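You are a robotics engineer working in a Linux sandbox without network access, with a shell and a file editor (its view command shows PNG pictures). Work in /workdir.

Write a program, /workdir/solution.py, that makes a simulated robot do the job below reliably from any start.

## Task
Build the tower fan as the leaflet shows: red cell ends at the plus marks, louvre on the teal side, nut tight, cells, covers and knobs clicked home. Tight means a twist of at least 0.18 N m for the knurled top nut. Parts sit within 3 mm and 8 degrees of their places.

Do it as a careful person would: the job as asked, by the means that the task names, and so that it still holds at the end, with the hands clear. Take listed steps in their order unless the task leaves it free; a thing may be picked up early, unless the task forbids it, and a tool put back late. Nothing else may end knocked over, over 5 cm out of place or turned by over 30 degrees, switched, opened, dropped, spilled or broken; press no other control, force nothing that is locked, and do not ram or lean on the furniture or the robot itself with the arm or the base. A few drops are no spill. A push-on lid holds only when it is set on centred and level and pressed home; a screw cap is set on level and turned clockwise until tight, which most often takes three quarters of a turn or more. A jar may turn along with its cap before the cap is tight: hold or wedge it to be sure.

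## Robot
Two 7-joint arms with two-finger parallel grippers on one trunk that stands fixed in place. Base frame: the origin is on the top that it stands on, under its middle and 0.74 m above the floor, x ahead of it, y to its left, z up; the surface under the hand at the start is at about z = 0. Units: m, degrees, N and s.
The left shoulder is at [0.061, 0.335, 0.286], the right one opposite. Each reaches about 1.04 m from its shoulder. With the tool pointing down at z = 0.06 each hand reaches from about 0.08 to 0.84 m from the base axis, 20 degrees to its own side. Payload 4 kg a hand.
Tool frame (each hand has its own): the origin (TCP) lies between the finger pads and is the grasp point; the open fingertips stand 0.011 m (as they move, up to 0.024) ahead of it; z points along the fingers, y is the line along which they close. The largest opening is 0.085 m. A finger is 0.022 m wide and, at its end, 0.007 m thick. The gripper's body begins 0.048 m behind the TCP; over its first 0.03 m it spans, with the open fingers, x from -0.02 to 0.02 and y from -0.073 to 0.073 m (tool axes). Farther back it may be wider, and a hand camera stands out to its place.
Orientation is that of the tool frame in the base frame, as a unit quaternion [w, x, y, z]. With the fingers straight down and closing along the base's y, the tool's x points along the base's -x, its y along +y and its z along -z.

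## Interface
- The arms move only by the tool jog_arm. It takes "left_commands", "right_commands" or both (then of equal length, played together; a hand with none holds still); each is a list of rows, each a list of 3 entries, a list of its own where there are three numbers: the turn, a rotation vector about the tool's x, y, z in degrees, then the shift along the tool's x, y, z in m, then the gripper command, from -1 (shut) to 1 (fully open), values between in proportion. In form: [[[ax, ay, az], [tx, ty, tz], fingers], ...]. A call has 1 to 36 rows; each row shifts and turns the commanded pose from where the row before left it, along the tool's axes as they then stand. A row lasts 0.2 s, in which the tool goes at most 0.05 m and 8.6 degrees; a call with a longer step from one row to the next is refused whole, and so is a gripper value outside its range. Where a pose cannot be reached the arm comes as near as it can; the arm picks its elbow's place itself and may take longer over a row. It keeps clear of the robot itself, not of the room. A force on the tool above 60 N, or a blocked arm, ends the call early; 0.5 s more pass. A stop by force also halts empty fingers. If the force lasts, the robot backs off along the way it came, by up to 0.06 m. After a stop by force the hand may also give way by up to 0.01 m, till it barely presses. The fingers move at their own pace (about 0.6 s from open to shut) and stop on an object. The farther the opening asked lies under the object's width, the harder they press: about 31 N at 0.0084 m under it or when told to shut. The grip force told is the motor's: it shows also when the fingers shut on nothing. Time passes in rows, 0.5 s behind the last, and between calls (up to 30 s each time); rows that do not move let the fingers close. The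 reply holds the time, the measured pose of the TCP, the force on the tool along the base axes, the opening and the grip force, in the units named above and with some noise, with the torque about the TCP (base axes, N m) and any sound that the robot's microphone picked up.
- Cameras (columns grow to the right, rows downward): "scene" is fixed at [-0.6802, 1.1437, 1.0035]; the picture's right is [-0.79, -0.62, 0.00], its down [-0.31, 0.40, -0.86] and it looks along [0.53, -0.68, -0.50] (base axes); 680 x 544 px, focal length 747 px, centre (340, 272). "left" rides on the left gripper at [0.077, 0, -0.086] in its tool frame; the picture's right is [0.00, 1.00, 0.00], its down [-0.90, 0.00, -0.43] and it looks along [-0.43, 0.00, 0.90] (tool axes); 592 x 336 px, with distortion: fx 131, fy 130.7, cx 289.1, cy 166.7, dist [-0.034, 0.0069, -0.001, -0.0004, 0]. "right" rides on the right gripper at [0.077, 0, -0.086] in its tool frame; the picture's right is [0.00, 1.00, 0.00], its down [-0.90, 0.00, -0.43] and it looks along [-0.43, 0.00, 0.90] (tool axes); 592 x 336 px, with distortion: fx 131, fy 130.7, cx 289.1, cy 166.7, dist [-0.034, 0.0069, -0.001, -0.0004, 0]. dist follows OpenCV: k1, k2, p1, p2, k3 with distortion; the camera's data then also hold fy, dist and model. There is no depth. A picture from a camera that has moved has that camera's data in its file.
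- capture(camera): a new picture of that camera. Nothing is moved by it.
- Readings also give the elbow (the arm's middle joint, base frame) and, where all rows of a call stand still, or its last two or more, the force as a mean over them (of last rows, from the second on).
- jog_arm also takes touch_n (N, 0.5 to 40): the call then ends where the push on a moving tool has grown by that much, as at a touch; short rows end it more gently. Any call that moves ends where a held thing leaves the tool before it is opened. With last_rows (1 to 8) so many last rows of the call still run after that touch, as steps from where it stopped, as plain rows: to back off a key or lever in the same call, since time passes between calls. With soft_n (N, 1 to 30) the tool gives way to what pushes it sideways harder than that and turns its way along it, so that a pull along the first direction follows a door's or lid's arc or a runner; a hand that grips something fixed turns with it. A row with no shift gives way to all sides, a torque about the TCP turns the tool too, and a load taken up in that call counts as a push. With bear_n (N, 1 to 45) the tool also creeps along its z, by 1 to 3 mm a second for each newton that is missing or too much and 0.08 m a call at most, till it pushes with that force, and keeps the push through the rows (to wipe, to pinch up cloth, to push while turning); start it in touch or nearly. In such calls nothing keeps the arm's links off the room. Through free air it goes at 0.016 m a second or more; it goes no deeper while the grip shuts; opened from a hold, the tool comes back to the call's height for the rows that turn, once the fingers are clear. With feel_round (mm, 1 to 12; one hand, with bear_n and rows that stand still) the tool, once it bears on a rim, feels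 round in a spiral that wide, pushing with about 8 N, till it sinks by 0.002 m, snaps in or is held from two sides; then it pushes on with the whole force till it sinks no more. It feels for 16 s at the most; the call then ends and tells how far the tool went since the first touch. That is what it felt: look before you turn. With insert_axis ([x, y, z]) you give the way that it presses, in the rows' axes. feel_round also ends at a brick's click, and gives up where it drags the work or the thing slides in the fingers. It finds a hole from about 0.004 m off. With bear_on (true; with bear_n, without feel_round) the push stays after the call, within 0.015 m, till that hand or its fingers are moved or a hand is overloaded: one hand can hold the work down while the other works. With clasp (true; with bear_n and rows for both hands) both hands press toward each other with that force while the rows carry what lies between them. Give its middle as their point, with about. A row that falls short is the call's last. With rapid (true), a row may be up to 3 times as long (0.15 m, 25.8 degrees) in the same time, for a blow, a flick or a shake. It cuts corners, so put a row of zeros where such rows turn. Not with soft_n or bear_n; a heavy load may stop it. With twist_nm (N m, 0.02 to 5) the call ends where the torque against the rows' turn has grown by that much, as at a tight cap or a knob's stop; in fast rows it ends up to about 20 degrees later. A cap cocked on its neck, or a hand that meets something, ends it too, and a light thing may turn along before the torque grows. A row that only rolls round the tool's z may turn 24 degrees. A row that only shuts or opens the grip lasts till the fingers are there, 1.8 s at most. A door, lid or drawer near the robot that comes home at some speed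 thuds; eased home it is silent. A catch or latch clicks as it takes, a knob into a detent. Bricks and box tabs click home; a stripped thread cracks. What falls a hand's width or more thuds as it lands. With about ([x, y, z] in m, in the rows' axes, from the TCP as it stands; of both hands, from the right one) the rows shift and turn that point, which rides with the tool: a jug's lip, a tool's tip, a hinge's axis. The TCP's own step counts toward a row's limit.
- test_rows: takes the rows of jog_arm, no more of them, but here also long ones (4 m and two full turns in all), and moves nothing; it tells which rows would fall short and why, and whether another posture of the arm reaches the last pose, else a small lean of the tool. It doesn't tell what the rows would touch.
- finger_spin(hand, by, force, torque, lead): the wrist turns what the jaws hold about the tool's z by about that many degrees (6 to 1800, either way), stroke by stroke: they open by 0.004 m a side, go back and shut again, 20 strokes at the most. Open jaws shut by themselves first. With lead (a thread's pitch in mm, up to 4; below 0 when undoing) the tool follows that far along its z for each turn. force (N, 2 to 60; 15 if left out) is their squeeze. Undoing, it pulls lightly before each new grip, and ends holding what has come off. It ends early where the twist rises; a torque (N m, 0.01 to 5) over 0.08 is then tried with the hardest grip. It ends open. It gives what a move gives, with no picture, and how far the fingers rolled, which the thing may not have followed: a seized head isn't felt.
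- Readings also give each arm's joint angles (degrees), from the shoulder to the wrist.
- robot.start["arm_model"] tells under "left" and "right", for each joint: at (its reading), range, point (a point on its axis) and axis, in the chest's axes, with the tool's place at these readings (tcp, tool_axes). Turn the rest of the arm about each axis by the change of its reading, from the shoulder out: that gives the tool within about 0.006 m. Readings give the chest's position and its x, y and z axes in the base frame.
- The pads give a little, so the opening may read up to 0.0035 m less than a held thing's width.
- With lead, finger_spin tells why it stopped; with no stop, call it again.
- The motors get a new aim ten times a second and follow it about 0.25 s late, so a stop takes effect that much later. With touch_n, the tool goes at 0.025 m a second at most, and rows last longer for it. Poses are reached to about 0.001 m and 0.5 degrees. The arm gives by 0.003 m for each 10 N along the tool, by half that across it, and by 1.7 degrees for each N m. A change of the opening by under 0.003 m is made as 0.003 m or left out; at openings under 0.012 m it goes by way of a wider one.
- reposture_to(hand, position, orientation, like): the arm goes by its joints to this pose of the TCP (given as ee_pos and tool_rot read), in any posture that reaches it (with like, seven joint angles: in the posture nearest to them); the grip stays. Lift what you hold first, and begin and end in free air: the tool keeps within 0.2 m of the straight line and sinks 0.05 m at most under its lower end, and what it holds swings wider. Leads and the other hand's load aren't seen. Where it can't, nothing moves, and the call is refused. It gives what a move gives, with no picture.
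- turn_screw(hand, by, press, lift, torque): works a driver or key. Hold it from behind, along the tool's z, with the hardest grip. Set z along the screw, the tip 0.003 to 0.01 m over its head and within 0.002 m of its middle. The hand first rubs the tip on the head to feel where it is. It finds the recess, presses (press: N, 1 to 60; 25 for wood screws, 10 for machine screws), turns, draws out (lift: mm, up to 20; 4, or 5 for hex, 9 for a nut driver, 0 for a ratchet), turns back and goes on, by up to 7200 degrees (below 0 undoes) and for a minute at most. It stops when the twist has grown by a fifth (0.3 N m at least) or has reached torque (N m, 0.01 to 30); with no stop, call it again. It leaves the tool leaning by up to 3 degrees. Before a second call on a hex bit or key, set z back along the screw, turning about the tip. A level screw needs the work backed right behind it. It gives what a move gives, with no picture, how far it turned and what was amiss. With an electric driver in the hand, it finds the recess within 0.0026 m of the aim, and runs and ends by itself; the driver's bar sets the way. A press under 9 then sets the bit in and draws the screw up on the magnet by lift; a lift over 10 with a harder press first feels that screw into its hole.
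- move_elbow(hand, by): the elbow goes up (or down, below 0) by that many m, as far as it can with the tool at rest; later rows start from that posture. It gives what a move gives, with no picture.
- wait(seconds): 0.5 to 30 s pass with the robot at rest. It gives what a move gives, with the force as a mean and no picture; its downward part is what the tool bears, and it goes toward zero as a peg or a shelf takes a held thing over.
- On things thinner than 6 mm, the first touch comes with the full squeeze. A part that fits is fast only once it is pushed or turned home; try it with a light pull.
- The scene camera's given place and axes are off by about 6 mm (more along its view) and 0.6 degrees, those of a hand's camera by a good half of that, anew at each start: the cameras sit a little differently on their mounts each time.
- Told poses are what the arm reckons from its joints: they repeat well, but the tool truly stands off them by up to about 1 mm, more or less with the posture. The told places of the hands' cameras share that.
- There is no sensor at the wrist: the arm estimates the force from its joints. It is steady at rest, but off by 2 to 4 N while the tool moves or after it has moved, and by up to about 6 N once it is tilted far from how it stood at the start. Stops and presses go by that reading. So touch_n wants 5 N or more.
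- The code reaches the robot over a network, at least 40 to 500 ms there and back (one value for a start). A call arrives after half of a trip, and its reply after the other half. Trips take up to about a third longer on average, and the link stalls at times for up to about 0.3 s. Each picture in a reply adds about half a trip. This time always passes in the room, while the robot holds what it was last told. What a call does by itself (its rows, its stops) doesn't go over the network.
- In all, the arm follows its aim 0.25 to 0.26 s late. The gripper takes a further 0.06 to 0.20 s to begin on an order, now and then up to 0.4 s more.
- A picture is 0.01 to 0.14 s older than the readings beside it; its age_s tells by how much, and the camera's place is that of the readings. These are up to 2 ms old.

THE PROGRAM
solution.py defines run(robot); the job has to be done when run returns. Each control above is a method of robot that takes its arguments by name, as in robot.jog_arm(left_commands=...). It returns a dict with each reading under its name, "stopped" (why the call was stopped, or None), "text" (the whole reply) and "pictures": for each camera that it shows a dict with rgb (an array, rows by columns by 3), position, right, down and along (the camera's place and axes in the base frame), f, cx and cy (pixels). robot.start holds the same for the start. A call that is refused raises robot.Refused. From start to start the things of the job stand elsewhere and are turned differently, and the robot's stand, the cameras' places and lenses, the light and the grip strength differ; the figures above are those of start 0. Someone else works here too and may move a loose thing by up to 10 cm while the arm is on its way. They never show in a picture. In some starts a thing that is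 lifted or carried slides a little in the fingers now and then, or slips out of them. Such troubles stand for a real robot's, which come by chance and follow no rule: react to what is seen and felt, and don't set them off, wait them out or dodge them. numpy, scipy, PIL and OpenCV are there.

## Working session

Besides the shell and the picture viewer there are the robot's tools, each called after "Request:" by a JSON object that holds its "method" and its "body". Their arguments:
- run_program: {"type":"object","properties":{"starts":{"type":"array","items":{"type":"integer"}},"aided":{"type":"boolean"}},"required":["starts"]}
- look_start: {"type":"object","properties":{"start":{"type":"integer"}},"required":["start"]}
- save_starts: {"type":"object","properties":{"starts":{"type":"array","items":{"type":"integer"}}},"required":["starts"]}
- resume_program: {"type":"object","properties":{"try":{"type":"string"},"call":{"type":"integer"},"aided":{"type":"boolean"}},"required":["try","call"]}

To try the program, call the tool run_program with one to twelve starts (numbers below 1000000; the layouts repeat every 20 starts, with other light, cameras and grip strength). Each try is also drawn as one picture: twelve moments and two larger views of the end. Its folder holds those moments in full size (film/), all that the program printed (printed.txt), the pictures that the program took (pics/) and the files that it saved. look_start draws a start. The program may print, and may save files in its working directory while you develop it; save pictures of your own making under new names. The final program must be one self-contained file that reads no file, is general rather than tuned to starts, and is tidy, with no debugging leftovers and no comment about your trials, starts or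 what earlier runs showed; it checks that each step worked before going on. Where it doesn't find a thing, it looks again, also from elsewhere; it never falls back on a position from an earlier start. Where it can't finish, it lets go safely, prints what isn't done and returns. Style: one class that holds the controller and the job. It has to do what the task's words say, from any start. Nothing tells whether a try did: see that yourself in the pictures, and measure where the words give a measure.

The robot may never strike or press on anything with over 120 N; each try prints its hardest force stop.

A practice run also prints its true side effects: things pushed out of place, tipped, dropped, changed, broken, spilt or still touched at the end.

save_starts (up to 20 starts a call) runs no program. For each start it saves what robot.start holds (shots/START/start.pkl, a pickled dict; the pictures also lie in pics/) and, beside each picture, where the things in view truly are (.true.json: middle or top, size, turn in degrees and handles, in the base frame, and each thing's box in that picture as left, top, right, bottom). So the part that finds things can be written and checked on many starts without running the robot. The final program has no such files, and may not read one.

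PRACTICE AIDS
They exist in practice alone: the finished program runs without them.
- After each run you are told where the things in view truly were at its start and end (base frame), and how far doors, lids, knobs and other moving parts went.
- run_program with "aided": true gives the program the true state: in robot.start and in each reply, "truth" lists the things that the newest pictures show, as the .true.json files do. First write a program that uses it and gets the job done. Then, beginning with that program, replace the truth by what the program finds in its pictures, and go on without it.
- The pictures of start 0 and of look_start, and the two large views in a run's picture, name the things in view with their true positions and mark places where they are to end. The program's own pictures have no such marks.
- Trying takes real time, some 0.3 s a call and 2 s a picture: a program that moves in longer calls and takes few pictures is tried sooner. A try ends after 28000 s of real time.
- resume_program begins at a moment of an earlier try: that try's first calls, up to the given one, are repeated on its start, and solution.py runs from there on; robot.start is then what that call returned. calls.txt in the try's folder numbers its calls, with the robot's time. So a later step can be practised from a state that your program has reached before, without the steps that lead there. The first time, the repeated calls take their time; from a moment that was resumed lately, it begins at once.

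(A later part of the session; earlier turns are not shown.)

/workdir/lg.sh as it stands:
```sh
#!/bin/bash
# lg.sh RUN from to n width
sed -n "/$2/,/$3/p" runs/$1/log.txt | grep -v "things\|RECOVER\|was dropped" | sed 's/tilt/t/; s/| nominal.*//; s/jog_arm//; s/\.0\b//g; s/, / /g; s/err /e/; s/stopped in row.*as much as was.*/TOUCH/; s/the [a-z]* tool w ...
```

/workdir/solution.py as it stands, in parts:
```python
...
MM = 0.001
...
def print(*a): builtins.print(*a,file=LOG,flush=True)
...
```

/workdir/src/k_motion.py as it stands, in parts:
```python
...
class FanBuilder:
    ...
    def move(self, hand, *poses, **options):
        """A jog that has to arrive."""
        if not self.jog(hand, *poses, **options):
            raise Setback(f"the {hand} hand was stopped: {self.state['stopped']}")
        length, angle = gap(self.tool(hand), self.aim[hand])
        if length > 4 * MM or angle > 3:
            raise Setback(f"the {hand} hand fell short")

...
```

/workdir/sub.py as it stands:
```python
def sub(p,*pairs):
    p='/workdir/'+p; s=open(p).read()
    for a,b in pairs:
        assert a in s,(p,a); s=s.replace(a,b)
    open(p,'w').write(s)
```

Request:
{"method": "run_program", "body": {"starts": [161,162,163,164,165,166,167,168,169,170,171,172], "aided": true}}

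```text
start 161: the program ran to its end; ended at 1330 s after 550 calls; force stops 0; side effects: none; picture: runs/031_start161/film.png
truly, at the start (base frame, m): tower base middle [0.074, -0.168, 0.076], turned -153.0 degrees; ring motor middle [0.324, -0.15, 0.009], turned -136.0 degrees; top plate middle [0.325, -0.528, 0.011], turned 105.0 degrees; impeller drum middle [0.24, -0.17, 0.016], turned 32.0 degrees; impeller drum middle [0.08, -0.027, 0.016], turned -89.0 degrees; impeller drum middle [0.35, 0.228, 0.016], turned 168.0 degrees; grooved side middle [0.333, -0.268, 0.065], turned 77.0 degrees; grooved side middle [0.321, -0.317, 0.065], turned -103.0 degrees; slatted louvre middle [0.282, -0.391, 0.065], turned -103.0 degrees; intake mesh middle [0.328, -0.402, 0.065], turned -103.0 degrees; knurled top nut middle [0.216, -0.273, 0.01], turned -161.0 degrees; tower cell middle [0.143, 0.027, 0.009], turned 124.0 degrees; cell cover middle [0.141, 0.159, 0.011], turned -16.0 degrees; tower cell middle [0.327, 0.101, 0.009], turned 76.0 degrees; cell cover middle [0.243, 0.302, 0.011], turned -68.0 degrees; fluted knob middle [0.177, -0.506, 0.007], turned -78.0 degrees
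truly, at the end (base frame, m): tower base middle [0.077, -0.169, 0.076], turned -154.0 degrees; top plate middle [0.076, -0.169, 0.137], turned -155.0 degrees; impeller drum middle [0.077, -0.169, 0.048], turned -10.0 degrees; impeller drum middle [0.077, -0.168, 0.112], turned -89.0 degrees; impeller drum middle [0.077, -0.168, 0.08], turned -106.0 degrees; grooved side middle [0.103, -0.156, 0.073], turned 26.0 degrees; grooved side middle [0.05, -0.182, 0.073], turned -154.0 degrees; slatted louvre middle [0.066, -0.148, 0.073], turned 26.0 degrees; intake mesh middle [0.087, -0.189, 0.073], turned 26.0 degrees; knurled top nut middle [0.077, -0.169, 0.15], turned 103.0 degrees; cell cover middle [0.057, -0.127, 0.025], turned 26.0 degrees; fluted knob middle [0.1, -0.158, 0.147], turned -143.0 degrees; cell cover middle [0.097, -0.21, 0.025], turned 25.0 degrees; fluted knob middle [0.053, -0.18, 0.147], turned -23.0 degrees; carton of louvres middle [0.543, -0.375, 0.085], turned -89.0 degrees; carton of drums middle [0.543, 0.475, 0.055], turned -92.0 degrees

start 162: the program ran to its end; ended at 1456 s after 579 calls; force stops 0; side effects: none; picture: runs/031_start162/film.png
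truly, at the start (base frame, m): tower base middle [0.28, -0.201, 0.076], turned -179.0 degrees; ring motor middle [0.347, 0.082, 0.009], turned -107.0 degrees; top plate middle [0.286, -0.341, 0.011], turned -177.0 degrees; impeller drum middle [0.418, -0.123, 0.016], turned 129.0 degrees; impeller drum middle [0.336, 0.152, 0.016], turned 174.0 degrees; impeller drum middle [0.404, 0.004, 0.016], turned -105.0 degrees; grooved side middle [0.273, -0.442, 0.065], turned 104.0 degrees; grooved side middle [0.286, -0.49, 0.065], turned -76.0 degrees; slatted louvre middle [0.285, -0.574, 0.065], turned -76.0 degrees; intake mesh middle [0.332, -0.562, 0.065], turned -76.0 degrees; knurled top nut middle [0.127, -0.495, 0.01], turned 22.0 degrees; tower cell middle [0.154, -0.014, 0.009], turned 137.0 degrees; cell cover middle [0.061, 0.112, 0.011], turned -98.0 degrees; fluted knob middle [0.195, -0.609, 0.007], turned 85.0 degrees; tower cell middle [0.251, 0.039, 0.009], turned 89.0 degrees; cell cover middle [0.177, 0.16, 0.011], turned 72.0 degrees
truly, at the end (base frame, m): tower base middle [0.285, -0.194, 0.076], turned -175.0 degrees; top plate middle [0.284, -0.193, 0.137], turned -175.0 degrees; impeller drum middle [0.285, -0.194, 0.112], turned 134.0 degrees; impeller drum middle [0.285, -0.194, 0.048], turned 164.0 degrees; impeller drum middle [0.285, -0.194, 0.08], turned 35.0 degrees; grooved side middle [0.256, -0.196, 0.073], turned -175.0 degrees; grooved side middle [0.313, -0.191, 0.073], turned 5.0 degrees; slatted louvre middle [0.283, -0.171, 0.073], turned 5.0 degrees; intake mesh middle [0.287, -0.216, 0.073], turned 5.0 degrees; knurled top nut middle [0.285, -0.194, 0.15], turned 124.0 degrees; cell cover middle [0.289, -0.24, 0.025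], turned -175.0 degrees; fluted knob middle [0.258, -0.196, 0.147], turned 118.0 degrees; cell cover middle [0.281, -0.148, 0.025], turned 5.0 degrees; fluted knob middle [0.31, -0.191, 0.147], turned -99.0 degrees; slotted block middle [0.292, -0.514, 0.012], turned -76.0 degrees; carton of louvres middle [0.593, -0.525, 0.085], turned -89.0 degrees

start 163: the program ran to its end; ended at 1476 s after 575 calls; force stops 0; side effects: none; picture: runs/031_start163/film.png
truly, at the start (base frame, m): tower base middle [0.333, -0.246, 0.076], turned 179.0 degrees; ring motor middle [0.353, -0.04, 0.009], turned -158.0 degrees; top plate middle [0.18, -0.318, 0.011], turned 9.0 degrees; impeller drum middle [0.214, -0.221, 0.016], turned 39.0 degrees; impeller drum middle [0.26, 0.085, 0.016], turned 115.0 degrees; impeller drum middle [0.126, -0.078, 0.016], turned -84.0 degrees; grooved side middle [0.31, -0.367, 0.065], turned 108.0 degrees; grooved side middle [0.326, -0.414, 0.065], turned -72.0 degrees; slatted louvre middle [0.332, -0.498, 0.065], turned -72.0 degrees; intake mesh middle [0.377, -0.483, 0.065], turned -72.0 degrees; knurled top nut middle [0.15, -0.469, 0.01], turned -52.0 degrees; tower cell middle [0.272, -0.066, 0.009], turned 5.0 degrees; cell cover middle [0.105, 0.128, 0.011], turned 114.0 degrees; fluted knob middle [0.209, -0.581, 0.007], turned -178.0 degrees; tower cell middle [0.219, 0.032, 0.009], turned 178.0 degrees; cell cover middle [0.35, 0.172, 0.011], turned 97.0 degrees
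truly, at the end (base frame, m): tower base middle [0.33, -0.227, 0.076], turned -180.0 degrees; top plate middle [0.33, -0.227, 0.137], turned 0.0 degrees; impeller drum middle [0.33, -0.227, 0.08], turned 68.0 degrees; impeller drum middle [0.33, -0.227, 0.048], turned 176.0 degrees; impeller drum middle [0.33, -0.227, 0.112], turned -69.0 degrees; grooved side middle [0.359, -0.227, 0.073], turned 0.0 degrees; grooved side middle [0.301, -0.227, 0.073], turned -180.0 degrees; intake mesh middle [0.33, -0.249, 0.073], turned 0.0 degrees; knurled top nut middle [0.33, -0.227, 0.15], turned -20.0 degrees; cell cover middle [0.33, -0.273, 0.025], turned 0.0 degrees; fluted knob middle [0.304, -0.227, 0.147], turned -148.0 degrees; cell cover middle [0.33, -0.181, 0.025], turned 0.0 degrees; fluted knob middle [0.356, -0.227, 0.147], turned -117.0 degrees; slotted block middle [0.334, -0.438, 0.012], turned -72.0 degrees; carton of louvres middle [0.593, -0.525, 0.085], turned -89.0 degrees; carton of trim rings middle [0.599, 0.555, 0.055], turned -88.0 degrees

start 164: the program ran to its end; ended at 1474 s after 622 calls; force stops 0; side effects: none; picture: runs/031_start164/film.png
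truly, at the start (base frame, m): tower base middle [0.217, -0.185, 0.076], turned 169.0 degrees; ring motor middle [0.367, -0.19, 0.009], turned -141.0 degrees; top plate middle [0.074, -0.567, 0.011], turned -121.0 degrees; impeller drum middle [0.342, 0.206, 0.016], turned -101.0 degrees; impeller drum middle [0.215, 0.324, 0.016], turned -114.0 degrees; impeller drum middle [0.421, 0.381, 0.016], turned -134.0 degrees; grooved side middle [0.35, -0.328, 0.065], turned 119.0 degrees; grooved side middle [0.374, -0.372, 0.065], turned -61.0 degrees; slatted louvre middle [0.394, -0.453, 0.065], turned -61.0 degrees; intake mesh middle [0.436, -0.43, 0.065], turned -61.0 degrees; knurled top nut middle [0.122, -0.382, 0.01], turned -11.0 degrees; tower cell middle [0.035, 0.111, 0.009], turned -144.0 degrees; cell cover middle [0.282, 0.109, 0.011], turned -105.0 degrees; fluted knob middle [0.18, -0.45, 0.007], turned -158.0 degrees; tower cell middle [0.244, -0.007, 0.009], turned -99.0 degrees; cell cover middle [0.2, 0.193, 0.011], turned -52.0 degrees
truly, at the end (base frame, m): tower base middle [0.218, -0.186, 0.076], turned 169.0 degrees; top plate middle [0.218, -0.185, 0.137], turned -11.0 degrees; grooved side middle [0.19, -0.18, 0.073], turned 169.0 degrees; grooved side middle [0.246, -0.191, 0.073], turned -11.0 degrees; intake mesh middle [0.214, -0.208, 0.073], turned 169.0 degrees; knurled top nut middle [0.218, -0.186, 0.15], turned -77.0 degrees; cell cover middle [0.209, -0.231, 0.025], turned 169.0 degrees; fluted knob middle [0.243, -0.19, 0.147], turned -125.0 degrees; cell cover middle [0.227, -0.141, 0.025], turned -11.0 degrees; fluted knob middle [0.192, -0.18, 0.147], turned 180.0 degrees; slotted block middle [0.386, -0.394, 0.012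], turned -61.0 degrees; carton of louvres middle [0.593, -0.425, 0.085], turned -89.0 degrees; carton of drums middle [0.593, 0.425, 0.055], turned -92.0 degrees

start 165: the program ran to its end; ended at 1911 s after 849 calls; force stops 0; side effects: none; picture: runs/031_start165/film.png
truly, at the start (base frame, m): tower base middle [0.16, 0.014, 0.076], turned 119.0 degrees; ring motor middle [0.28, -0.05, 0.009], turned -89.0 degrees; top plate middle [0.16, -0.164, 0.011], turned -119.0 degrees; impeller drum middle [0.388, 0.131, 0.016], turned 65.0 degrees; impeller drum middle [0.37, -0.18, 0.016], turned -60.0 degrees; impeller drum middle [0.345, 0.286, 0.016], turned 161.0 degrees; grooved side middle [0.344, -0.267, 0.065], turned 86.0 degrees; grooved side middle [0.34, -0.317, 0.065], turned -94.0 degrees; slatted louvre middle [0.313, -0.396, 0.065], turned -94.0 degrees; intake mesh middle [0.361, -0.4, 0.065], turned -94.0 degrees; knurled top nut middle [0.253, -0.371, 0.01], turned -131.0 degrees; tower cell middle [0.086, 0.157, 0.009], turned -98.0 degrees; cell cover middle [0.227, 0.156, 0.011], turned -99.0 degrees; fluted knob middle [0.139, -0.462, 0.007], turned 146.0 degrees; tower cell middle [0.288, 0.127, 0.009], turned 73.0 degrees; cell cover middle [0.222, 0.278, 0.011], turned 120.0 degrees
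truly, at the end (base frame, m): tower base middle [0.159, 0.011, 0.076], turned 119.0 degrees; top plate middle [0.16, 0.011, 0.137], turned -60.0 degrees; impeller drum middle [0.16, 0.012, 0.08], turned 3.0 degrees; impeller drum middle [0.16, 0.012, 0.112], turned -77.0 degrees; impeller drum middle [0.16, 0.011, 0.048], turned 99.0 degrees; grooved side middle [0.145, 0.037, 0.073], turned 119.0 degrees; grooved side middle [0.174, -0.014, 0.073], turned -61.0 degrees; intake mesh middle [0.14, 0.001, 0.073], turned -61.0 degrees; knurled top nut middle [0.159, 0.011, 0.15], turned 124.0 degrees; cell cover middle [0.119, -0.011, 0.025], turned -61.0 degrees; fluted knob middle [0.173, -0.011, 0.147], turned 25.0 degrees; cell cover middle [0.199, 0.034, 0.025], turned 120.0 degrees; fluted knob middle [0.147, 0.034, 0.147], turned 134.0 degrees; carton of louvres middle [0.593, -0.425, 0.085], turned -89.0 degrees; slotted block middle [0.338, -0.342, 0.012], turned -94.0 degrees; carton of drums middle [0.593, 0.425, 0.055], turned -92.0 degrees

start 166: the program ran to its end; ended at 1474 s after 635 calls; force stops 0; side effects: none; picture: runs/031_start166/film.png
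truly, at the start (base frame, m): tower base middle [0.257, -0.153, 0.076], turned -140.0 degrees; ring motor middle [0.111, -0.25, 0.009], turned -169.0 degrees; top plate middle [0.423, -0.318, 0.011], turned -97.0 degrees; impeller drum middle [0.048, -0.098, 0.016], turned 157.0 degrees; impeller drum middle [0.318, -0.326, 0.016], turned -70.0 degrees; impeller drum middle [0.262, 0.065, 0.016], turned 16.0 degrees; grooved side middle [0.349, -0.449, 0.065], turned 110.0 degrees; grooved side middle [0.366, -0.496, 0.065], turned -70.0 degrees; slatted louvre middle [0.373, -0.58, 0.065], turned -70.0 degrees; intake mesh middle [0.418, -0.564, 0.065], turned -70.0 degrees; knurled top nut middle [0.255, -0.472, 0.01], turned -151.0 degrees; tower cell middle [0.149, 0.031, 0.009], turned 106.0 degrees; cell cover middle [0.1, 0.177, 0.011], turned 26.0 degrees; fluted knob middle [0.176, -0.452, 0.007], turned -135.0 degrees; tower cell middle [0.391, -0.032, 0.009], turned -129.0 degrees; cell cover middle [0.343, 0.134, 0.011], turned -72.0 degrees
truly, at the end (base frame, m): tower base middle [0.258, -0.152, 0.076], turned -140.0 degrees; ring motor middle [0.258, -0.153, 0.023], turned -86.0 degrees; top plate middle [0.259, -0.153, 0.137], turned -140.0 degrees; impeller drum middle [0.259, -0.152, 0.112], turned -161.0 degrees; impeller drum middle [0.259, -0.152, 0.08], turned -119.0 degrees; impeller drum middle [0.259, -0.152, 0.048], turned -3.0 degrees; grooved side middle [0.236, -0.171, 0.073], turned -140.0 degrees; grooved side middle [0.28, -0.134, 0.073], turned 40.0 degrees; slatted louvre middle [0.244, -0.135, 0.073], turned 40.0 degrees; intake mesh middle [0.273, -0.17, 0.073], turned 40.0 degrees; knurled top nut middle [0.258, -0.152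, 0.15], turned -152.0 degrees; cell cover middle [0.288, -0.188, 0.025], turned 40.0 degrees; fluted knob middle [0.239, -0.169, 0.147], turned -49.0 degrees; cell cover middle [0.229, -0.117, 0.025], turned 40.0 degrees; fluted knob middle [0.278, -0.136, 0.147], turned 156.0 degrees; slotted block middle [0.374, -0.52, 0.012], turned -70.0 degrees

start 167: the program ran to its end; ended at 1351 s after 567 calls; force stops 0; side effects: none; picture: runs/031_start167/film.png
truly, at the start (base frame, m): tower base middle [0.155, -0.185, 0.076], turned 18.0 degrees; ring motor middle [0.095, 0.009, 0.009], turned -162.0 degrees; top plate middle [0.231, -0.489, 0.011], turned 23.0 degrees; impeller drum middle [0.433, -0.056, 0.016], turned 64.0 degrees; impeller drum middle [0.295, -0.145, 0.016], turned -177.0 degrees; impeller drum middle [0.271, 0.239, 0.016], turned -128.0 degrees; grooved side middle [0.365, -0.287, 0.065], turned 93.0 degrees; grooved side middle [0.367, -0.337, 0.065], turned -87.0 degrees; slatted louvre middle [0.35, -0.419, 0.065], turned -87.0 degrees; intake mesh middle [0.398, -0.417, 0.065], turned -87.0 degrees; knurled top nut middle [0.071, -0.462, 0.01], turned -73.0 degrees; tower cell middle [0.158, -0.039, 0.009], turned -68.0 degrees; cell cover middle [0.194, 0.149, 0.011], turned 83.0 degrees; fluted knob middle [0.169, -0.653, 0.007], turned -180.0 degrees; tower cell middle [0.24, -0.055, 0.009], turned -129.0 degrees; cell cover middle [0.326, 0.113, 0.011], turned 101.0 degrees
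truly, at the end (base frame, m): tower base middle [0.155, -0.186, 0.076], turned 18.0 degrees; top plate middle [0.155, -0.185, 0.137], turned 18.0 degrees; impeller drum middle [0.155, -0.185, 0.08], turned 156.0 degrees; grooved side middle [0.183, -0.177, 0.073], turned 17.0 degrees; grooved side middle [0.128, -0.195, 0.073], turned -163.0 degrees; slatted louvre middle [0.162, -0.207, 0.073], turned -162.0 degrees; intake mesh middle [0.148, -0.165, 0.073], turned -162.0 degrees; knurled top nut middle [0.155, -0.186, 0.15], turned -161.0 degrees; cell cover middle [0.141, -0.142, 0.025], turned -162.0 degrees; fluted knob middle [0.13, -0.193, 0.147], turned -132.0 degrees; cell cover middle [0.169, -0.23, 0.025], turned -162.0 degrees; fluted knob middle [0.18, -0.177, 0.147], turned 129.0 degrees; carton of louvres middle [0.593, -0.525, 0.085], turned -89.0 degrees; slotted block middle [0.369, -0.362, 0.012], turned -87.0 degrees; carton of trim rings middle [0.599, 0.555, 0.055], turned -88.0 degrees

start 168: the program ran to its end; ended at 1409 s after 592 calls; force stops 0; side effects: none; picture: runs/031_start168/film.png
truly, at the start (base frame, m): tower base middle [0.394, -0.263, 0.076], turned -162.0 degrees; ring motor middle [0.381, -0.069, 0.009], turned 136.0 degrees; top plate middle [0.117, -0.18, 0.011], turned -91.0 degrees; impeller drum middle [0.158, -0.052, 0.016], turned 166.0 degrees; impeller drum middle [0.374, 0.095, 0.016], turned 161.0 degrees; impeller drum middle [0.111, 0.105, 0.016], turned 80.0 degrees; grooved side middle [0.342, -0.398, 0.065], turned 84.0 degrees; grooved side middle [0.337, -0.448, 0.065], turned -96.0 degrees; slatted louvre middle [0.306, -0.526, 0.065], turned -96.0 degrees; intake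 mesh middle [0.354, -0.531, 0.065], turned -96.0 degrees; knurled top nut middle [0.167, -0.496, 0.01], turned -175.0 degrees; tower cell middle [0.252, -0.142, 0.009], turned 94.0 degrees; cell cover middle [0.116, 0.182, 0.011], turned 131.0 degrees; fluted knob middle [0.252, -0.596, 0.007], turned 152.0 degrees; tower cell middle [0.306, -0.109, 0.009], turned -107.0 degrees; cell cover middle [0.395, 0.232, 0.011], turned -2.0 degrees
truly, at the end (base frame, m): tower base middle [0.375, -0.255, 0.076], turned -162.0 degrees; top plate middle [0.375, -0.255, 0.137], turned 17.0 degrees; impeller drum middle [0.375, -0.255, 0.048], turned -116.0 degrees; impeller drum middle [0.375, -0.255, 0.08], turned 164.0 degrees; impeller drum middle [0.375, -0.255, 0.112], turned -7.0 degrees; grooved side middle [0.403, -0.247, 0.073], turned 18.0 degrees; grooved side middle [0.348, -0.265, 0.073], turned -162.0 degrees; slatted louvre middle [0.368, -0.234, 0.073], turned 18.0 degrees; intake mesh middle [0.383, -0.277, 0.073], turned 18.0 degrees; knurled top nut middle [0.375, -0.255, 0.15], turned -166.0 degrees; cell cover middle [0.361, -0.212, 0.025], turned 18.0 degrees; fluted knob middle [0.351, -0.263, 0.147], turned -160.0 degrees; cell cover middle [0.389, -0.299, 0.025], turned -162.0 degrees; fluted knob middle [0.4, -0.247, 0.147], turned 169.0 degrees; slotted block middle [0.334, -0.472, 0.012], turned -96.0 degrees; carton of louvres middle [0.593, -0.525, 0.085], turned -89.0 degrees

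start 169: the program ran to its end; ended at 1509 s after 605 calls; force stops 0; side effects: none; picture: runs/031_start169/film.png
truly, at the start (base frame, m): tower base middle [0.198, -0.208, 0.076], turned 67.0 degrees; ring motor middle [0.41, -0.155, 0.009], turned 159.0 degrees; top plate middle [0.221, -0.413, 0.011], turned 4.0 degrees; impeller drum middle [0.253, 0.093, 0.016], turned -1.0 degrees; impeller drum middle [0.048, 0.155, 0.016], turned -73.0 degrees; impeller drum middle [0.36, 0.27, 0.016], turned 121.0 degrees; grooved side middle [0.402, -0.336, 0.065], turned 63.0 degrees; grooved side middle [0.379, -0.381, 0.065], turned -117.0 degrees; slatted louvre middle [0.323, -0.443, 0.065], turned -117.0 degrees; intake mesh middle [0.365, -0.465, 0.065], turned -117.0 degrees; knurled top nut middle [0.207, -0.531, 0.01], turned -54.0 degrees; tower cell middle [0.086, -0.087, 0.009], turned 21.0 degrees; cell cover middle [0.138, 0.063, 0.011], turned -39.0 degrees; fluted knob middle [0.261, -0.574, 0.007], turned 96.0 degrees; tower cell middle [0.236, -0.04, 0.009], turned -116.0 degrees; cell cover middle [0.275, 0.179, 0.011], turned 90.0 degrees
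truly, at the end (base frame, m): tower base middle [0.239, -0.239, 0.076], turned 67.0 degrees; top plate middle [0.238, -0.239, 0.137], turned 67.0 degrees; impeller drum middle [0.239, -0.239, 0.048], turned 7.0 degrees; impeller drum middle [0.238, -0.239, 0.112], turned 23.0 degrees; impeller drum middle [0.238, -0.239, 0.08], turned 82.0 degrees; grooved side middle [0.25, -0.212, 0.073], turned 67.0 degrees; grooved side middle [0.227, -0.265, 0.073], turned -113.0 degrees; slatted louvre middle [0.259, -0.248, 0.073], turned -113.0 degrees; intake mesh middle [0.218, -0.23, 0.073], turned 67.0 degrees; knurled top nut middle [0.239, -0.239, 0.15], turned -47.0 degrees; cell cover middle [0.281, -0.257, 0.025], turned 67.0 degrees; fluted knob middle [0.248, -0.215, 0.147], turned -167.0 degrees; cell cover middle [0.196, -0.221, 0.025], turned -112.0 degrees; fluted knob middle [0.228, -0.263, 0.147], turned 69.0 degrees; slotted block middle [0.367, -0.403, 0.012], turned -117.0 degrees; carton of louvres middle [0.593, -0.525, 0.085], turned -89.0 degrees

start 170: the program ran to its end; ended at 1299 s after 553 calls; force stops 0; side effects: none; picture: runs/031_start170/film.png
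truly, at the start (base frame, m): tower base middle [0.196, 0.023, 0.076], turned -28.0 degrees; ring motor middle [0.111, -0.216, 0.009], turned 176.0 degrees; top plate middle [0.214, -0.206, 0.011], turned 156.0 degrees; impeller drum middle [0.384, 0.079, 0.016], turned -66.0 degrees; impeller drum middle [0.148, 0.322, 0.016], turned -127.0 degrees; impeller drum middle [0.063, 0.224, 0.016], turned -145.0 degrees; grooved side middle [0.303, -0.307, 0.065], turned 117.0 degrees; grooved side middle [0.326, -0.351, 0.065], turned -63.0 degrees; slatted louvre middle [0.344, -0.433, 0.065], turned -63.0 degrees; intake mesh middle [0.386, -0.411, 0.065], turned -63.0 degrees; knurled top nut middle [0.051, -0.244, 0.01], turned -90.0 degrees; tower cell middle [-0.002, 0.177, 0.009], turned -64.0 degrees; cell cover middle [0.154, 0.23, 0.011], turned 111.0 degrees; fluted knob middle [0.159, -0.338, 0.007], turned -34.0 degrees; tower cell middle [0.253, 0.175, 0.009], turned -95.0 degrees; cell cover middle [0.197, 0.407, 0.011], turned 166.0 degrees
truly, at the end (base frame, m): tower base middle [0.198, 0.023, 0.076], turned -28.0 degrees; top plate middle [0.198, 0.024, 0.137], turned 152.0 degrees; grooved side middle [0.172, 0.037, 0.073], turned 152.0 degrees; grooved side middle [0.223, 0.01, 0.073], turned -28.0 degrees; slatted louvre middle [0.187, 0.003, 0.073], turned -28.0 degrees; knurled top nut middle [0.198, 0.023, 0.15], turned -130.0 degrees; cell cover middle [0.219, 0.064, 0.025], turned 152.0 degrees; fluted knob middle [0.221, 0.012, 0.147], turned -93.0 degrees; cell cover middle [0.176, -0.017, 0.025], turned 152.0 degrees; fluted knob middle [0.175, 0.036, 0.147], turned 79.0 degrees; carton of louvres middle [0.543, -0.375, 0.085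], turned -89.0 degrees; carton of drums middle [0.543, 0.475, 0.055], turned -92.0 degrees; carton of covers middle [0.549, -0.565, 0.055], turned -88.0 degrees; slotted block middle [0.337, -0.374, 0.012], turned -63.0 degrees

start 171: the program ran to its end; ended at 1383 s after 577 calls; force stops 0; side effects: none; picture: runs/031_start171/film.png
truly, at the start (base frame, m): tower base middle [0.215, -0.206, 0.076], turned -9.0 degrees; ring motor middle [0.082, 0.202, 0.009], turned -4.0 degrees; top plate middle [0.065, -0.214, 0.011], turned 141.0 degrees; impeller drum middle [0.334, -0.187, 0.016], turned -23.0 degrees; impeller drum middle [0.111, 0.052, 0.016], turned -122.0 degrees; impeller drum middle [0.36, 0.274, 0.016], turned 104.0 degrees; grooved side middle [0.321, -0.382, 0.065], turned 81.0 degrees; grooved side middle [0.313, -0.432, 0.065], turned -99.0 degrees; slatted louvre middle [0.279, -0.508, 0.065], turned -99.0 degrees; intake mesh middle [0.327, -0.516, 0.065], turned -99.0 degrees; knurled top nut middle [0.213, -0.424, 0.01], turned 67.0 degrees; tower cell middle [0.164, -0.069, 0.009], turned -152.0 degrees; fluted knob middle [0.089, -0.534, 0.007], turned -125.0 degrees; tower cell middle [0.314, 0.0, 0.009], turned 134.0 degrees; cell cover middle [0.182, 0.184, 0.011], turned -67.0 degrees; fluted knob middle [0.193, -0.654, 0.007], turned 51.0 degrees
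truly, at the end (base frame, m): tower base middle [0.215, -0.206, 0.076], turned -9.0 degrees; top plate middle [0.215, -0.206, 0.137], turned 171.0 degrees; grooved side middle [0.244, -0.211, 0.073], turned -9.0 degrees; grooved side middle [0.186, -0.202, 0.073], turned 171.0 degrees; slatted louvre middle [0.211, -0.228, 0.073], turned -9.0 degrees; intake mesh middle [0.219, -0.185, 0.073], turned -9.0 degrees; knurled top nut middle [0.215, -0.206, 0.15], turned 110.0 degrees; cell cover middle [0.222, -0.161, 0.025], turned 171.0 degrees; fluted knob middle [0.189, -0.202, 0.147], turned -75.0 degrees; cell cover middle [0.208, -0.252, 0.025], turned -9.0 degrees; fluted knob middle [0.241, -0.21, 0.147], turned 68.0 degrees; carton of louvres middle [0.543, -0.475, 0.085], turned -89.0 degrees; slotted block middle [0.309, -0.456, 0.012], turned -99.0 degrees; carton of trim rings middle [0.549, 0.605, 0.055], turned -88.0 degrees; carton of drums middle [0.543, 0.375, 0.055], turned -92.0 degrees; carton of covers middle [0.549, -0.665, 0.055], turned -88.0 degrees

start 172: the program ran to its end; ended at 1732 s after 733 calls; force stops 0; side effects: none; picture: runs/031_start172/film.png
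truly, at the start (base frame, m): tower base middle [0.251, 0.043, 0.076], turned 118.0 degrees; ring motor middle [0.145, 0.233, 0.009], turned 1.0 degrees; top plate middle [0.14, -0.189, 0.011], turned -96.0 degrees; impeller drum middle [0.185, 0.311, 0.016], turned 175.0 degrees; impeller drum middle [0.331, 0.51, 0.016], turned -145.0 degrees; impeller drum middle [0.029, 0.167, 0.016], turned -178.0 degrees; grooved side middle [0.314, -0.14, 0.065], turned 92.0 degrees; grooved side middle [0.316, -0.19, 0.065], turned -88.0 degrees; slatted louvre middle [0.297, -0.272, 0.065], turned -88.0 degrees; intake mesh middle [0.345, -0.27, 0.065], turned -88.0 degrees; knurled top nut middle [0.207, -0.237, 0.01], turned 22.0 degrees; tower cell middle [0.185, 0.16, 0.009], turned -27.0 degrees; cell cover middle [0.152, 0.432, 0.011], turned -156.0 degrees; fluted knob middle [0.1, -0.269, 0.007], turned -152.0 degrees; tower cell middle [0.298, 0.241, 0.009], turned -91.0 degrees; cell cover middle [0.335, 0.338, 0.011], turned -126.0 degrees
truly, at the end (base frame, m): tower base middle [0.25, 0.044, 0.076], turned 116.0 degrees; top plate middle [0.25, 0.043, 0.137], turned -64.0 degrees; grooved side middle [0.237, 0.069, 0.073], turned 116.0 degrees; grooved side middle [0.263, 0.018, 0.073], turned -64.0 degrees; slatted louvre middle [0.27, 0.054, 0.073], turned -64.0 degrees; intake mesh middle [0.23, 0.034, 0.073], turned -64.0 degrees; knurled top nut middle [0.25, 0.044, 0.15], turned -2.0 degrees; cell cover middle [0.291, 0.064, 0.025], turned 116.0 degrees; fluted knob middle [0.262, 0.02, 0.147], turned 84.0 degrees; cell cover middle [0.209, 0.023, 0.025], turned 116.0 degrees; fluted knob middle [0.238, 0.067, 0.147], turned -136.0 degrees;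 carton of covers middle [0.549, -0.465, 0.055], turned -88.0 degrees; carton of drums middle [0.543, 0.575, 0.055], turned -92.0 degrees; carton of ring motors middle [0.549, 0.385, 0.07], turned -91.0 degrees; carton of louvres middle [0.543, -0.275, 0.085], turned -89.0 degrees
```

```bash
cd /workdir; cat rep.sh; ./rep.sh 031 200
```

```text
#!/bin/bash
# rep.sh RUN : setbacks per start
for d in runs/$1*; do echo "--- $d"; grep -E "^[a-zA-Z]|LOST|FORCED|Error|force on the tool pa" $d/log.txt | grep -v "^==\|was dropped\|has left the" | sed 's/ jog_arm / /; s/\.0\b//g; s/stopped in row.*left the tool.*//' | cut -c1-${2:-90} | uniq -c | sed 's/^ *1 //; s/^ *//'; done
--- runs/031_start161
END 550 1330.3
--- runs/031_start162
END 579 1455.4
--- runs/031_start163
END 575 1475.3
--- runs/031_start164
second side: the left hand fell short
END 622 1474.3
--- runs/031_start165
LOST 463 [346, -115, 138] after 14.4 s  heard: thud stopped in row 3 (right hand): the held thing left the to
LOST 694 [216, -102, 217] after 10.4 s  heard: thud stopped in row 10 (right hand): the held thing left the t
END 849 1910.6
--- runs/031_start166
louvre: the right hand fell short
LOST 418 [423, -318, 69] after 7.2 s  
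END 635 1474
--- runs/031_start167
END 567 1350.5
--- runs/031_start168
END 592 1408.8
--- runs/031_start169
looking round: the base does not show alike in all pictures
END 605 1508.7
--- runs/031_start170
END 553 1299.1
--- runs/031_start171
END 577 1382.9
--- runs/031_start172
second cell: the cell does not go home
END 733 1731.6
```

```bash
cd /workdir && grep -h -B3 "SHORT" runs/031*/log.txt runs/028*/log.txt runs/027*/log.txt | cut -c1-330; ./lg.sh 031_start172 "== second cell" "== first cover" 50 200
```

```text
  home 72.9
  # 325 jog_arm {} [246.2, -191.4, 143.5] z 91.9 F [0.0, 1.5, -0.2] Tz 0.24 w 0.0541 | 
  # 326 jog_arm {'touch_n': 8} [246.4, -190.7, 125.5] z 73.9 F [2.9, -0.9, -1.2] Tz 0.3 w 0.0541 | 
  SHORT 333 4.3 0.4 {'rest': 3} [250.0, -193.0, 203.0] [68.1, 35.5, -13.8, 79.5, 21.8, 63.0, -76.9] 
--
  tower 353 0.56 moved [0.0, -0.5, 0.4] err [-0.6, 0.5, 0.2] yaw -0.2 tilt 0.0/0
  hold 356 [0.53, 0.6, 0.72] 0.46 moved [0.8, 0.3, 12.2] [0.1, 2.1, -0.0] err [0.7, -0.8, -3.2] yaw -0.2 tilt 1.3/1 | nominal [0.8, -1.5, 9.0] yaw -0.2 tilt 0.8/1
  tower 356 0.58 moved [0.4, -0.0, -0.1] err [-0.2, 0.5, 0.1] yaw -0.2 tilt 0.0/0
  SHORT 357 6.7 0.6 {} [242.0, -134.0, 267.0] [20.6, -1.2, -27.0, 116.7, 1.2, 65.0, 81.8] 
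--
  # 177 jog_arm {'touch_n': 34} [251.8, -115.3, 61.7] z None F [-2.3, 1.0, 3.2] Tz 0.06 w 0.0 |  heard: snap TOUCH
  pressed cover 34 excess 0.1 clicked True
== ring motor call 179 clock 373.4 cpu 39
  SHORT 184 4.4 0.8 {'rest': 3} [385.0, -55.0, 74.0] [13.6, 36.3, -4.2, 126.5, -78.8, 31.2, -32.9] 
--
  aim 581 nut [0.56, 0.56] [0.72, 0.71, 0.0] moved [2.4, 0.7, -0.0] err [0.4, -1.3, -0.0] yaw 0 tilt 0.0/0
  set down nut [257.0, 16.0, 10.0] err [0.4, -1.3, -0.0] yaw 0 tilt 0.0/0
  things base(279,-200) rack(292,-515) knob(194,-610) knob(-6,-583) nut(257,16) MISSING []
  SHORT 585 5.3 0.5 {'rest': 3} [257.0, 16.0, 79.0] [45.6, 30.0, -16.7, 118.6, 14.4, 33.5, -13.3] 
== second cell call 98 clock 239.7 cpu 49
  aim 103 cell [0.66 0.66] [0.68 0.68 0.14 0.13] moved [-0.8 -1.2 0] e[-0.6 -0.4 -0.2] yaw -0.1 t 0/0
  grasp right pitch -30 / -30 [297 241 9] w 18 34 cost 2.8
  hold 111 [0.55 0.55 0.55] 0.44 moved [0.5 0.3 0.4] [-0.2 -0 -0.2] e[0.5 -0.9 -1.1] yaw -0.1 t 0.1/0 
  tower 111 0.64 moved [-0.2 0.5 0.1] e[-0.9 -0.2 -0.4] yaw -0.3 t 0/0
  hold 114 [0.71 0.7] 0.57 moved [-0.2 0.1 0.2] [-0 -0 -0] e[0.1 -1.4 -0.3] yaw -0.3 t 0.1/0 
  tower 114 0.65 moved [0.1 0.1 1.3] e[-0.8 -0.1 0.9] yaw -0.3 t 0/0
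  home 23.9
  # 116   [207 27.6 64.2] z 43.9 F [2.3 -3 1.2] Tz -0.08 w 0.0179 | 
  # 117  touch_n: 5.5 [207.4 28.7 51.3] z 31 F [2.2 -2.3 0.1] Tz -0.03 w 0.0179 |  TOUCH
  tower 124 0.58 moved [-0.3 0.4 -0.2] e[-0.1 0.3 0.7] yaw 0.3 t 0/0
  # 127  touch_n: 34 [207.2 28.5 65.2] z None F [0.9 -2.2 4.7] Tz -0.06 w 0 |  TOUCH
  pressed cell 34 excess 6.3 clicked False
  tower 131 0.6 moved [0.1 -0.1 -0.4] e[0.1 0.2 0.2] yaw 0.3 t 0/0
  # 134  touch_n: 40 [207.1 28.7 65.3] z None F [1.7 -3.1 4.7] Tz -0.21 w 0 |  TOUCH
  pressed cell 40 excess 6.6 clicked False
second cell: the cell does not go home
  INSPECT 220 cell [210 22 70] sup 0.79 ([210 22 31] e[-0.1 0.3 0.5] yaw -0.5 t 13.5/13)
  BRING_OUT 220 [([210 22 31] 13)]
  aim 229 cell [0.69] [] moved [0.7 -1.5 -0] e[0.5 -1.2 0.5] yaw -0.2 t 13.5/13
  grasp right pitch 37 / 24 [211 21 31] w 18 34 cost 1.4
  # 239  touch_n: 7 [258.2 220.1 30.3] z 9.6 F [0.9 -2.9 3.4] Tz 0.03 w 0.0179 |  TOUCH
  set down cell [255 225 9] e[-37 161 -14.2] yaw 0.1 t 0/2
  INSPECT 272 cell [255 225 10] sup 0.91 ([254 226 9] e[-0.6 -0.9 -0.2] yaw 0.2 t 0/0)
  aim 281 cell [0.65 0.65] [0.64 0.65] moved [-0.5 1.3 0] e[-1 0.3 -0.2] yaw 0.5 t 0/0
  grasp left pitch -30 / -30 [254 227 9] w 18 34 cost 2.6
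  hold 290 [0.57 0.59 0.57] 0.45 moved [-1 -0.2 -0.9] [0.2 -0.2 0.2] e[-0.9 1.2 0.2] yaw -0.1 t 0.3/0 
  tower 290 0.66 moved [-0.3 0.6 -0.5] e[-0.4 1.2 -0.3] yaw 0.4 t 0/0
  hold 293 [0.63 0.63] 0.5 moved [-1.3 0.1 -0.9] [0.2 -0.3 0.4] e[-1 1.1 1] yaw -0.8 t 0.2/1 
  tower 293 0.61 moved [-0.2 -0.6 1.2] e[-0.7 0.6 0.9] yaw 0.3 t 0/0
  home 23.9
  # 295   [212.7 15.7 61.1] z 43.6 F [-0.7 0 -0.8] Tz 0.13 w 0.0179 | 
  # 296  touch_n: 5.5 [213.5 16 47.6] z 30.1 F [-1.1 -1.1 1.9] Tz -0.08 w 0.0179 |  TOUCH
  tower 303 0.62 moved [0.2 -0 0.5] e[-0.5 0.6 1.4] yaw 0.4 t 0/0
  # 306  touch_n: 34 [210.7 20.9 58.1] z None F [-2.6 -0.4 2.5] Tz -0.12 w 0 |  heard: snap TOUCH
  pressed cell 34 excess -0.9 clicked True
== first cover call 308 clock 718.1 cpu 103
```

```bash
cd /workdir && for d in runs/031*; do echo "$d $(grep -c 'snap' $d/log.txt) pops $(grep -c 'pop' $d/log.txt) | $(sed -n '/== nut/,/== first knob/p' $d/log.txt | grep finger_spin | sed -E 's/.*by.: ([0-9]+).*torque.: ([0-9.]+).*\| (.*)/\1,\2:\3/' | sed -E 's/the fingers rolled//; s/degrees//g' | cut -c1-130 | tail -2 | tr '\n' ';')"; done
```

```text
runs/031_start161 6 pops 0 | 120,0.25:fingers rolled: 37.0 strokes: 2 stopped: the twist at the wrist rose to the torque asked for;120,0.25:fingers rolled: 1.0 strokes: 2 stopped: the twist at the wrist rose to the torque asked for;
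runs/031_start162 6 pops 0 | 120,0.25:fingers rolled: 37.0 strokes: 2 stopped: the twist at the wrist rose to the torque asked for;120,0.25:fingers rolled: 1.0 strokes: 2 stopped: the twist at the wrist rose to the torque asked for;
runs/031_start163 6 pops 0 | 120,0.25:fingers rolled: 27.0 strokes: 2 stopped: the twist at the wrist rose to the torque asked for;120,0.25:fingers rolled: 2.0 strokes: 2 stopped: the twist at the wrist rose to the torque asked for;
runs/031_start164 6 pops 0 | 120,0.25:fingers rolled: 55.0 strokes: 2 stopped: the twist at the wrist rose to the torque asked for;120,0.25:fingers rolled: 2.0 strokes: 2 stopped: the twist at the wrist rose to the torque asked for;
runs/031_start165 6 pops 0 | 120,0.25:fingers rolled: 37.0 strokes: 2 stopped: the twist at the wrist rose to the torque asked for;120,0.25:fingers rolled: 1.0 strokes: 2 stopped: the twist at the wrist rose to the torque asked for;
runs/031_start166 6 pops 0 | 120,0.25:fingers rolled: 37.0 strokes: 2 stopped: the twist at the wrist rose to the torque asked for;120,0.25:fingers rolled: 2.0 strokes: 2 stopped: the twist at the wrist rose to the torque asked for;
runs/031_start167 6 pops 0 | 120,0.25:fingers rolled: 37.0 strokes: 2 stopped: the twist at the wrist rose to the torque asked for;120,0.25:fingers rolled: 2.0 strokes: 2 stopped: the twist at the wrist rose to the torque asked for;
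runs/031_start168 6 pops 0 | 120,0.25:fingers rolled: 37.0 strokes: 2 stopped: the twist at the wrist rose to the torque asked for;120,0.25:fingers rolled: 2.0 strokes: 2 stopped: the twist at the wrist rose to the torque asked for;
runs/031_start169 6 pops 0 | 120,0.25:fingers rolled: 37.0 strokes: 2 stopped: the twist at the wrist rose to the torque asked for;120,0.25:fingers rolled: 2.0 strokes: 2 stopped: the twist at the wrist rose to the torque asked for;
runs/031_start170 6 pops 0 | 120,0.25:fingers rolled: 61.0 strokes: 2 stopped: the twist at the wrist rose to the torque asked for;120,0.25:fingers rolled: 2.0 strokes: 2 stopped: the twist at the wrist rose to the torque asked for;
runs/031_start171 6 pops 0 | 120,0.25:fingers rolled: 37.0 strokes: 2 stopped: the twist at the wrist rose to the torque asked for;120,0.25:fingers rolled: 2.0 strokes: 2 stopped: the twist at the wrist rose to the torque asked for;
runs/031_start172 6 pops 0 | 120,0.25:fingers rolled: 37.0 strokes: 2 stopped: the twist at the wrist rose to the torque asked for;120,0.25:fingers rolled: 2.0 strokes: 2 stopped: the twist at the wrist rose to the torque asked for;
```

```bash
cd /workdir && python - <<'E'
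from sub import sub
sub('src/k_motion.py',('if length > 4 * MM or angle > 3:','if length > 8 * MM or angle > 3:'))
E
./build.sh; cat > lint.py <<'E'
import ast,re,collections
s=open('solution.py').read(); t=ast.parse(s); words=collections.Counter(re.findall(r'\w+',s))
names=set()
for n in ast.walk(t):
    if isinstance(n,(ast.FunctionDef,ast.ClassDef)): names.add(n.name)
    if isinstance(n,ast.Name) and isinstance(n.ctx,ast.Store): names.add(n.id)
    if isinstance(n,ast.alias): names.add(n.asname or n.name)
print('once:',[n for n in names if words[n]<2])
for f in ast.walk(t):
    if isinstance(f,ast.FunctionDef):
        loads={n.id for n in ast.walk(f) if isinstance(n,ast.Name) and isinstance(n.ctx,ast.Load)}
        st={n.id for n in ast.walk(f) if isinstance(n,ast.Name) and isinstance(n.ctx,ast.Store)}|{a.arg for a in f.args.args}
        u=st-loads-{'_','self'}
        if u: print('unused in',f.name,u)
for i,l in enumerate(s.split('\n'),1):
    if len(l)>120: print(i,len(l),l)
print(s.count('\n'),'lines', 'triple blank' if '\n\n\n\n' in s else '')
E
python lint.py
```

```text
once: ['run']
374 122                  [slab(24, 44, (6, 24), x=x) for x in (-75, -25)] + [slab(44, 16, (6, 24), 0, 56, y) for y in (-24, 24)]),
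381 124     "drum": Kind("blue", [peg(39, (-15.5, 15.5))], either_way_up(ROUND, EX), grips(39, -10, (0,), ROD_LEANS), [UP, ON_END]),
963 122         weight = weight[near] * in_picture(view, pixels) * sample(view.clear, pixels) * ~hidden(points[near], eye, others)
994 131     return np.linalg.norm(kind.solids[0].half[:2]) if kind.solids[0].radius < kind.solids[0].half[0] else kind.solids[0].half.max()
1009 127         scores.append(np.subtract(*(shares[k] @ seen[k] / (seen[k].sum() + 0.02 * k.sum() + 1e-9) for k in (inside, ~inside))))
1081 124 PLAIN_FACES = {"cover": (EZ, (33, 11, 11)), "knob": (EZ, (3.5, 3.5, 7)), "nut": (EZ, (6, 6, 10)), "side": (EX, (5, 24, 50))}
1101 124             looks = np.maximum(coloured(view.tint, kind.colour), coloured(view.tint, ANY_SIDE.get(thing.kind, kind.colour)))
1104 121                 explained = np.maximum(explained, covered(posed(thing.pose, [solid])) * coloured(view.tint, spot_colour))
1149 127     places = corner + VOXEL * np.column_stack(np.unravel_index(rng.choice(odds.size, 12000, p=odds / odds.sum()), space.shape))
1207 122             total, weights = total + weight * min(sample(view.tint, pixels[seen])[:, 2].std() / 0.16, 1), weights + weight
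1214 131         return fit_shape(views, KINDS[name].extras[:2], pose, (1, 1, 1, 0, 0, 0), others + posed(pose, KINDS[name].solids)).support
1490 121                 way = best_way(self.arms[hand], paths, self.beads(hand), self.obstacles(hand), self.joints(hand), (0, 1))
1569 124         offsets = [np.zeros(3)] + [spin(EZ, angle)[:, 0] * radius for radius in (0.04, 0.08) for angle in range(0, 360, 45)]
1627 123         found = [seen for rest in kind.rests for seen in self.sightings(views, kind, resting(kind, rest), WORKTOP, others)]
1786 122         merit = room.round(2) - 0.05 * np.linalg.norm(places - OPEN_MIDDLE, axis=1) + self.rng.normal(0, 0.005, len(room))
2180 lines triple blank
```

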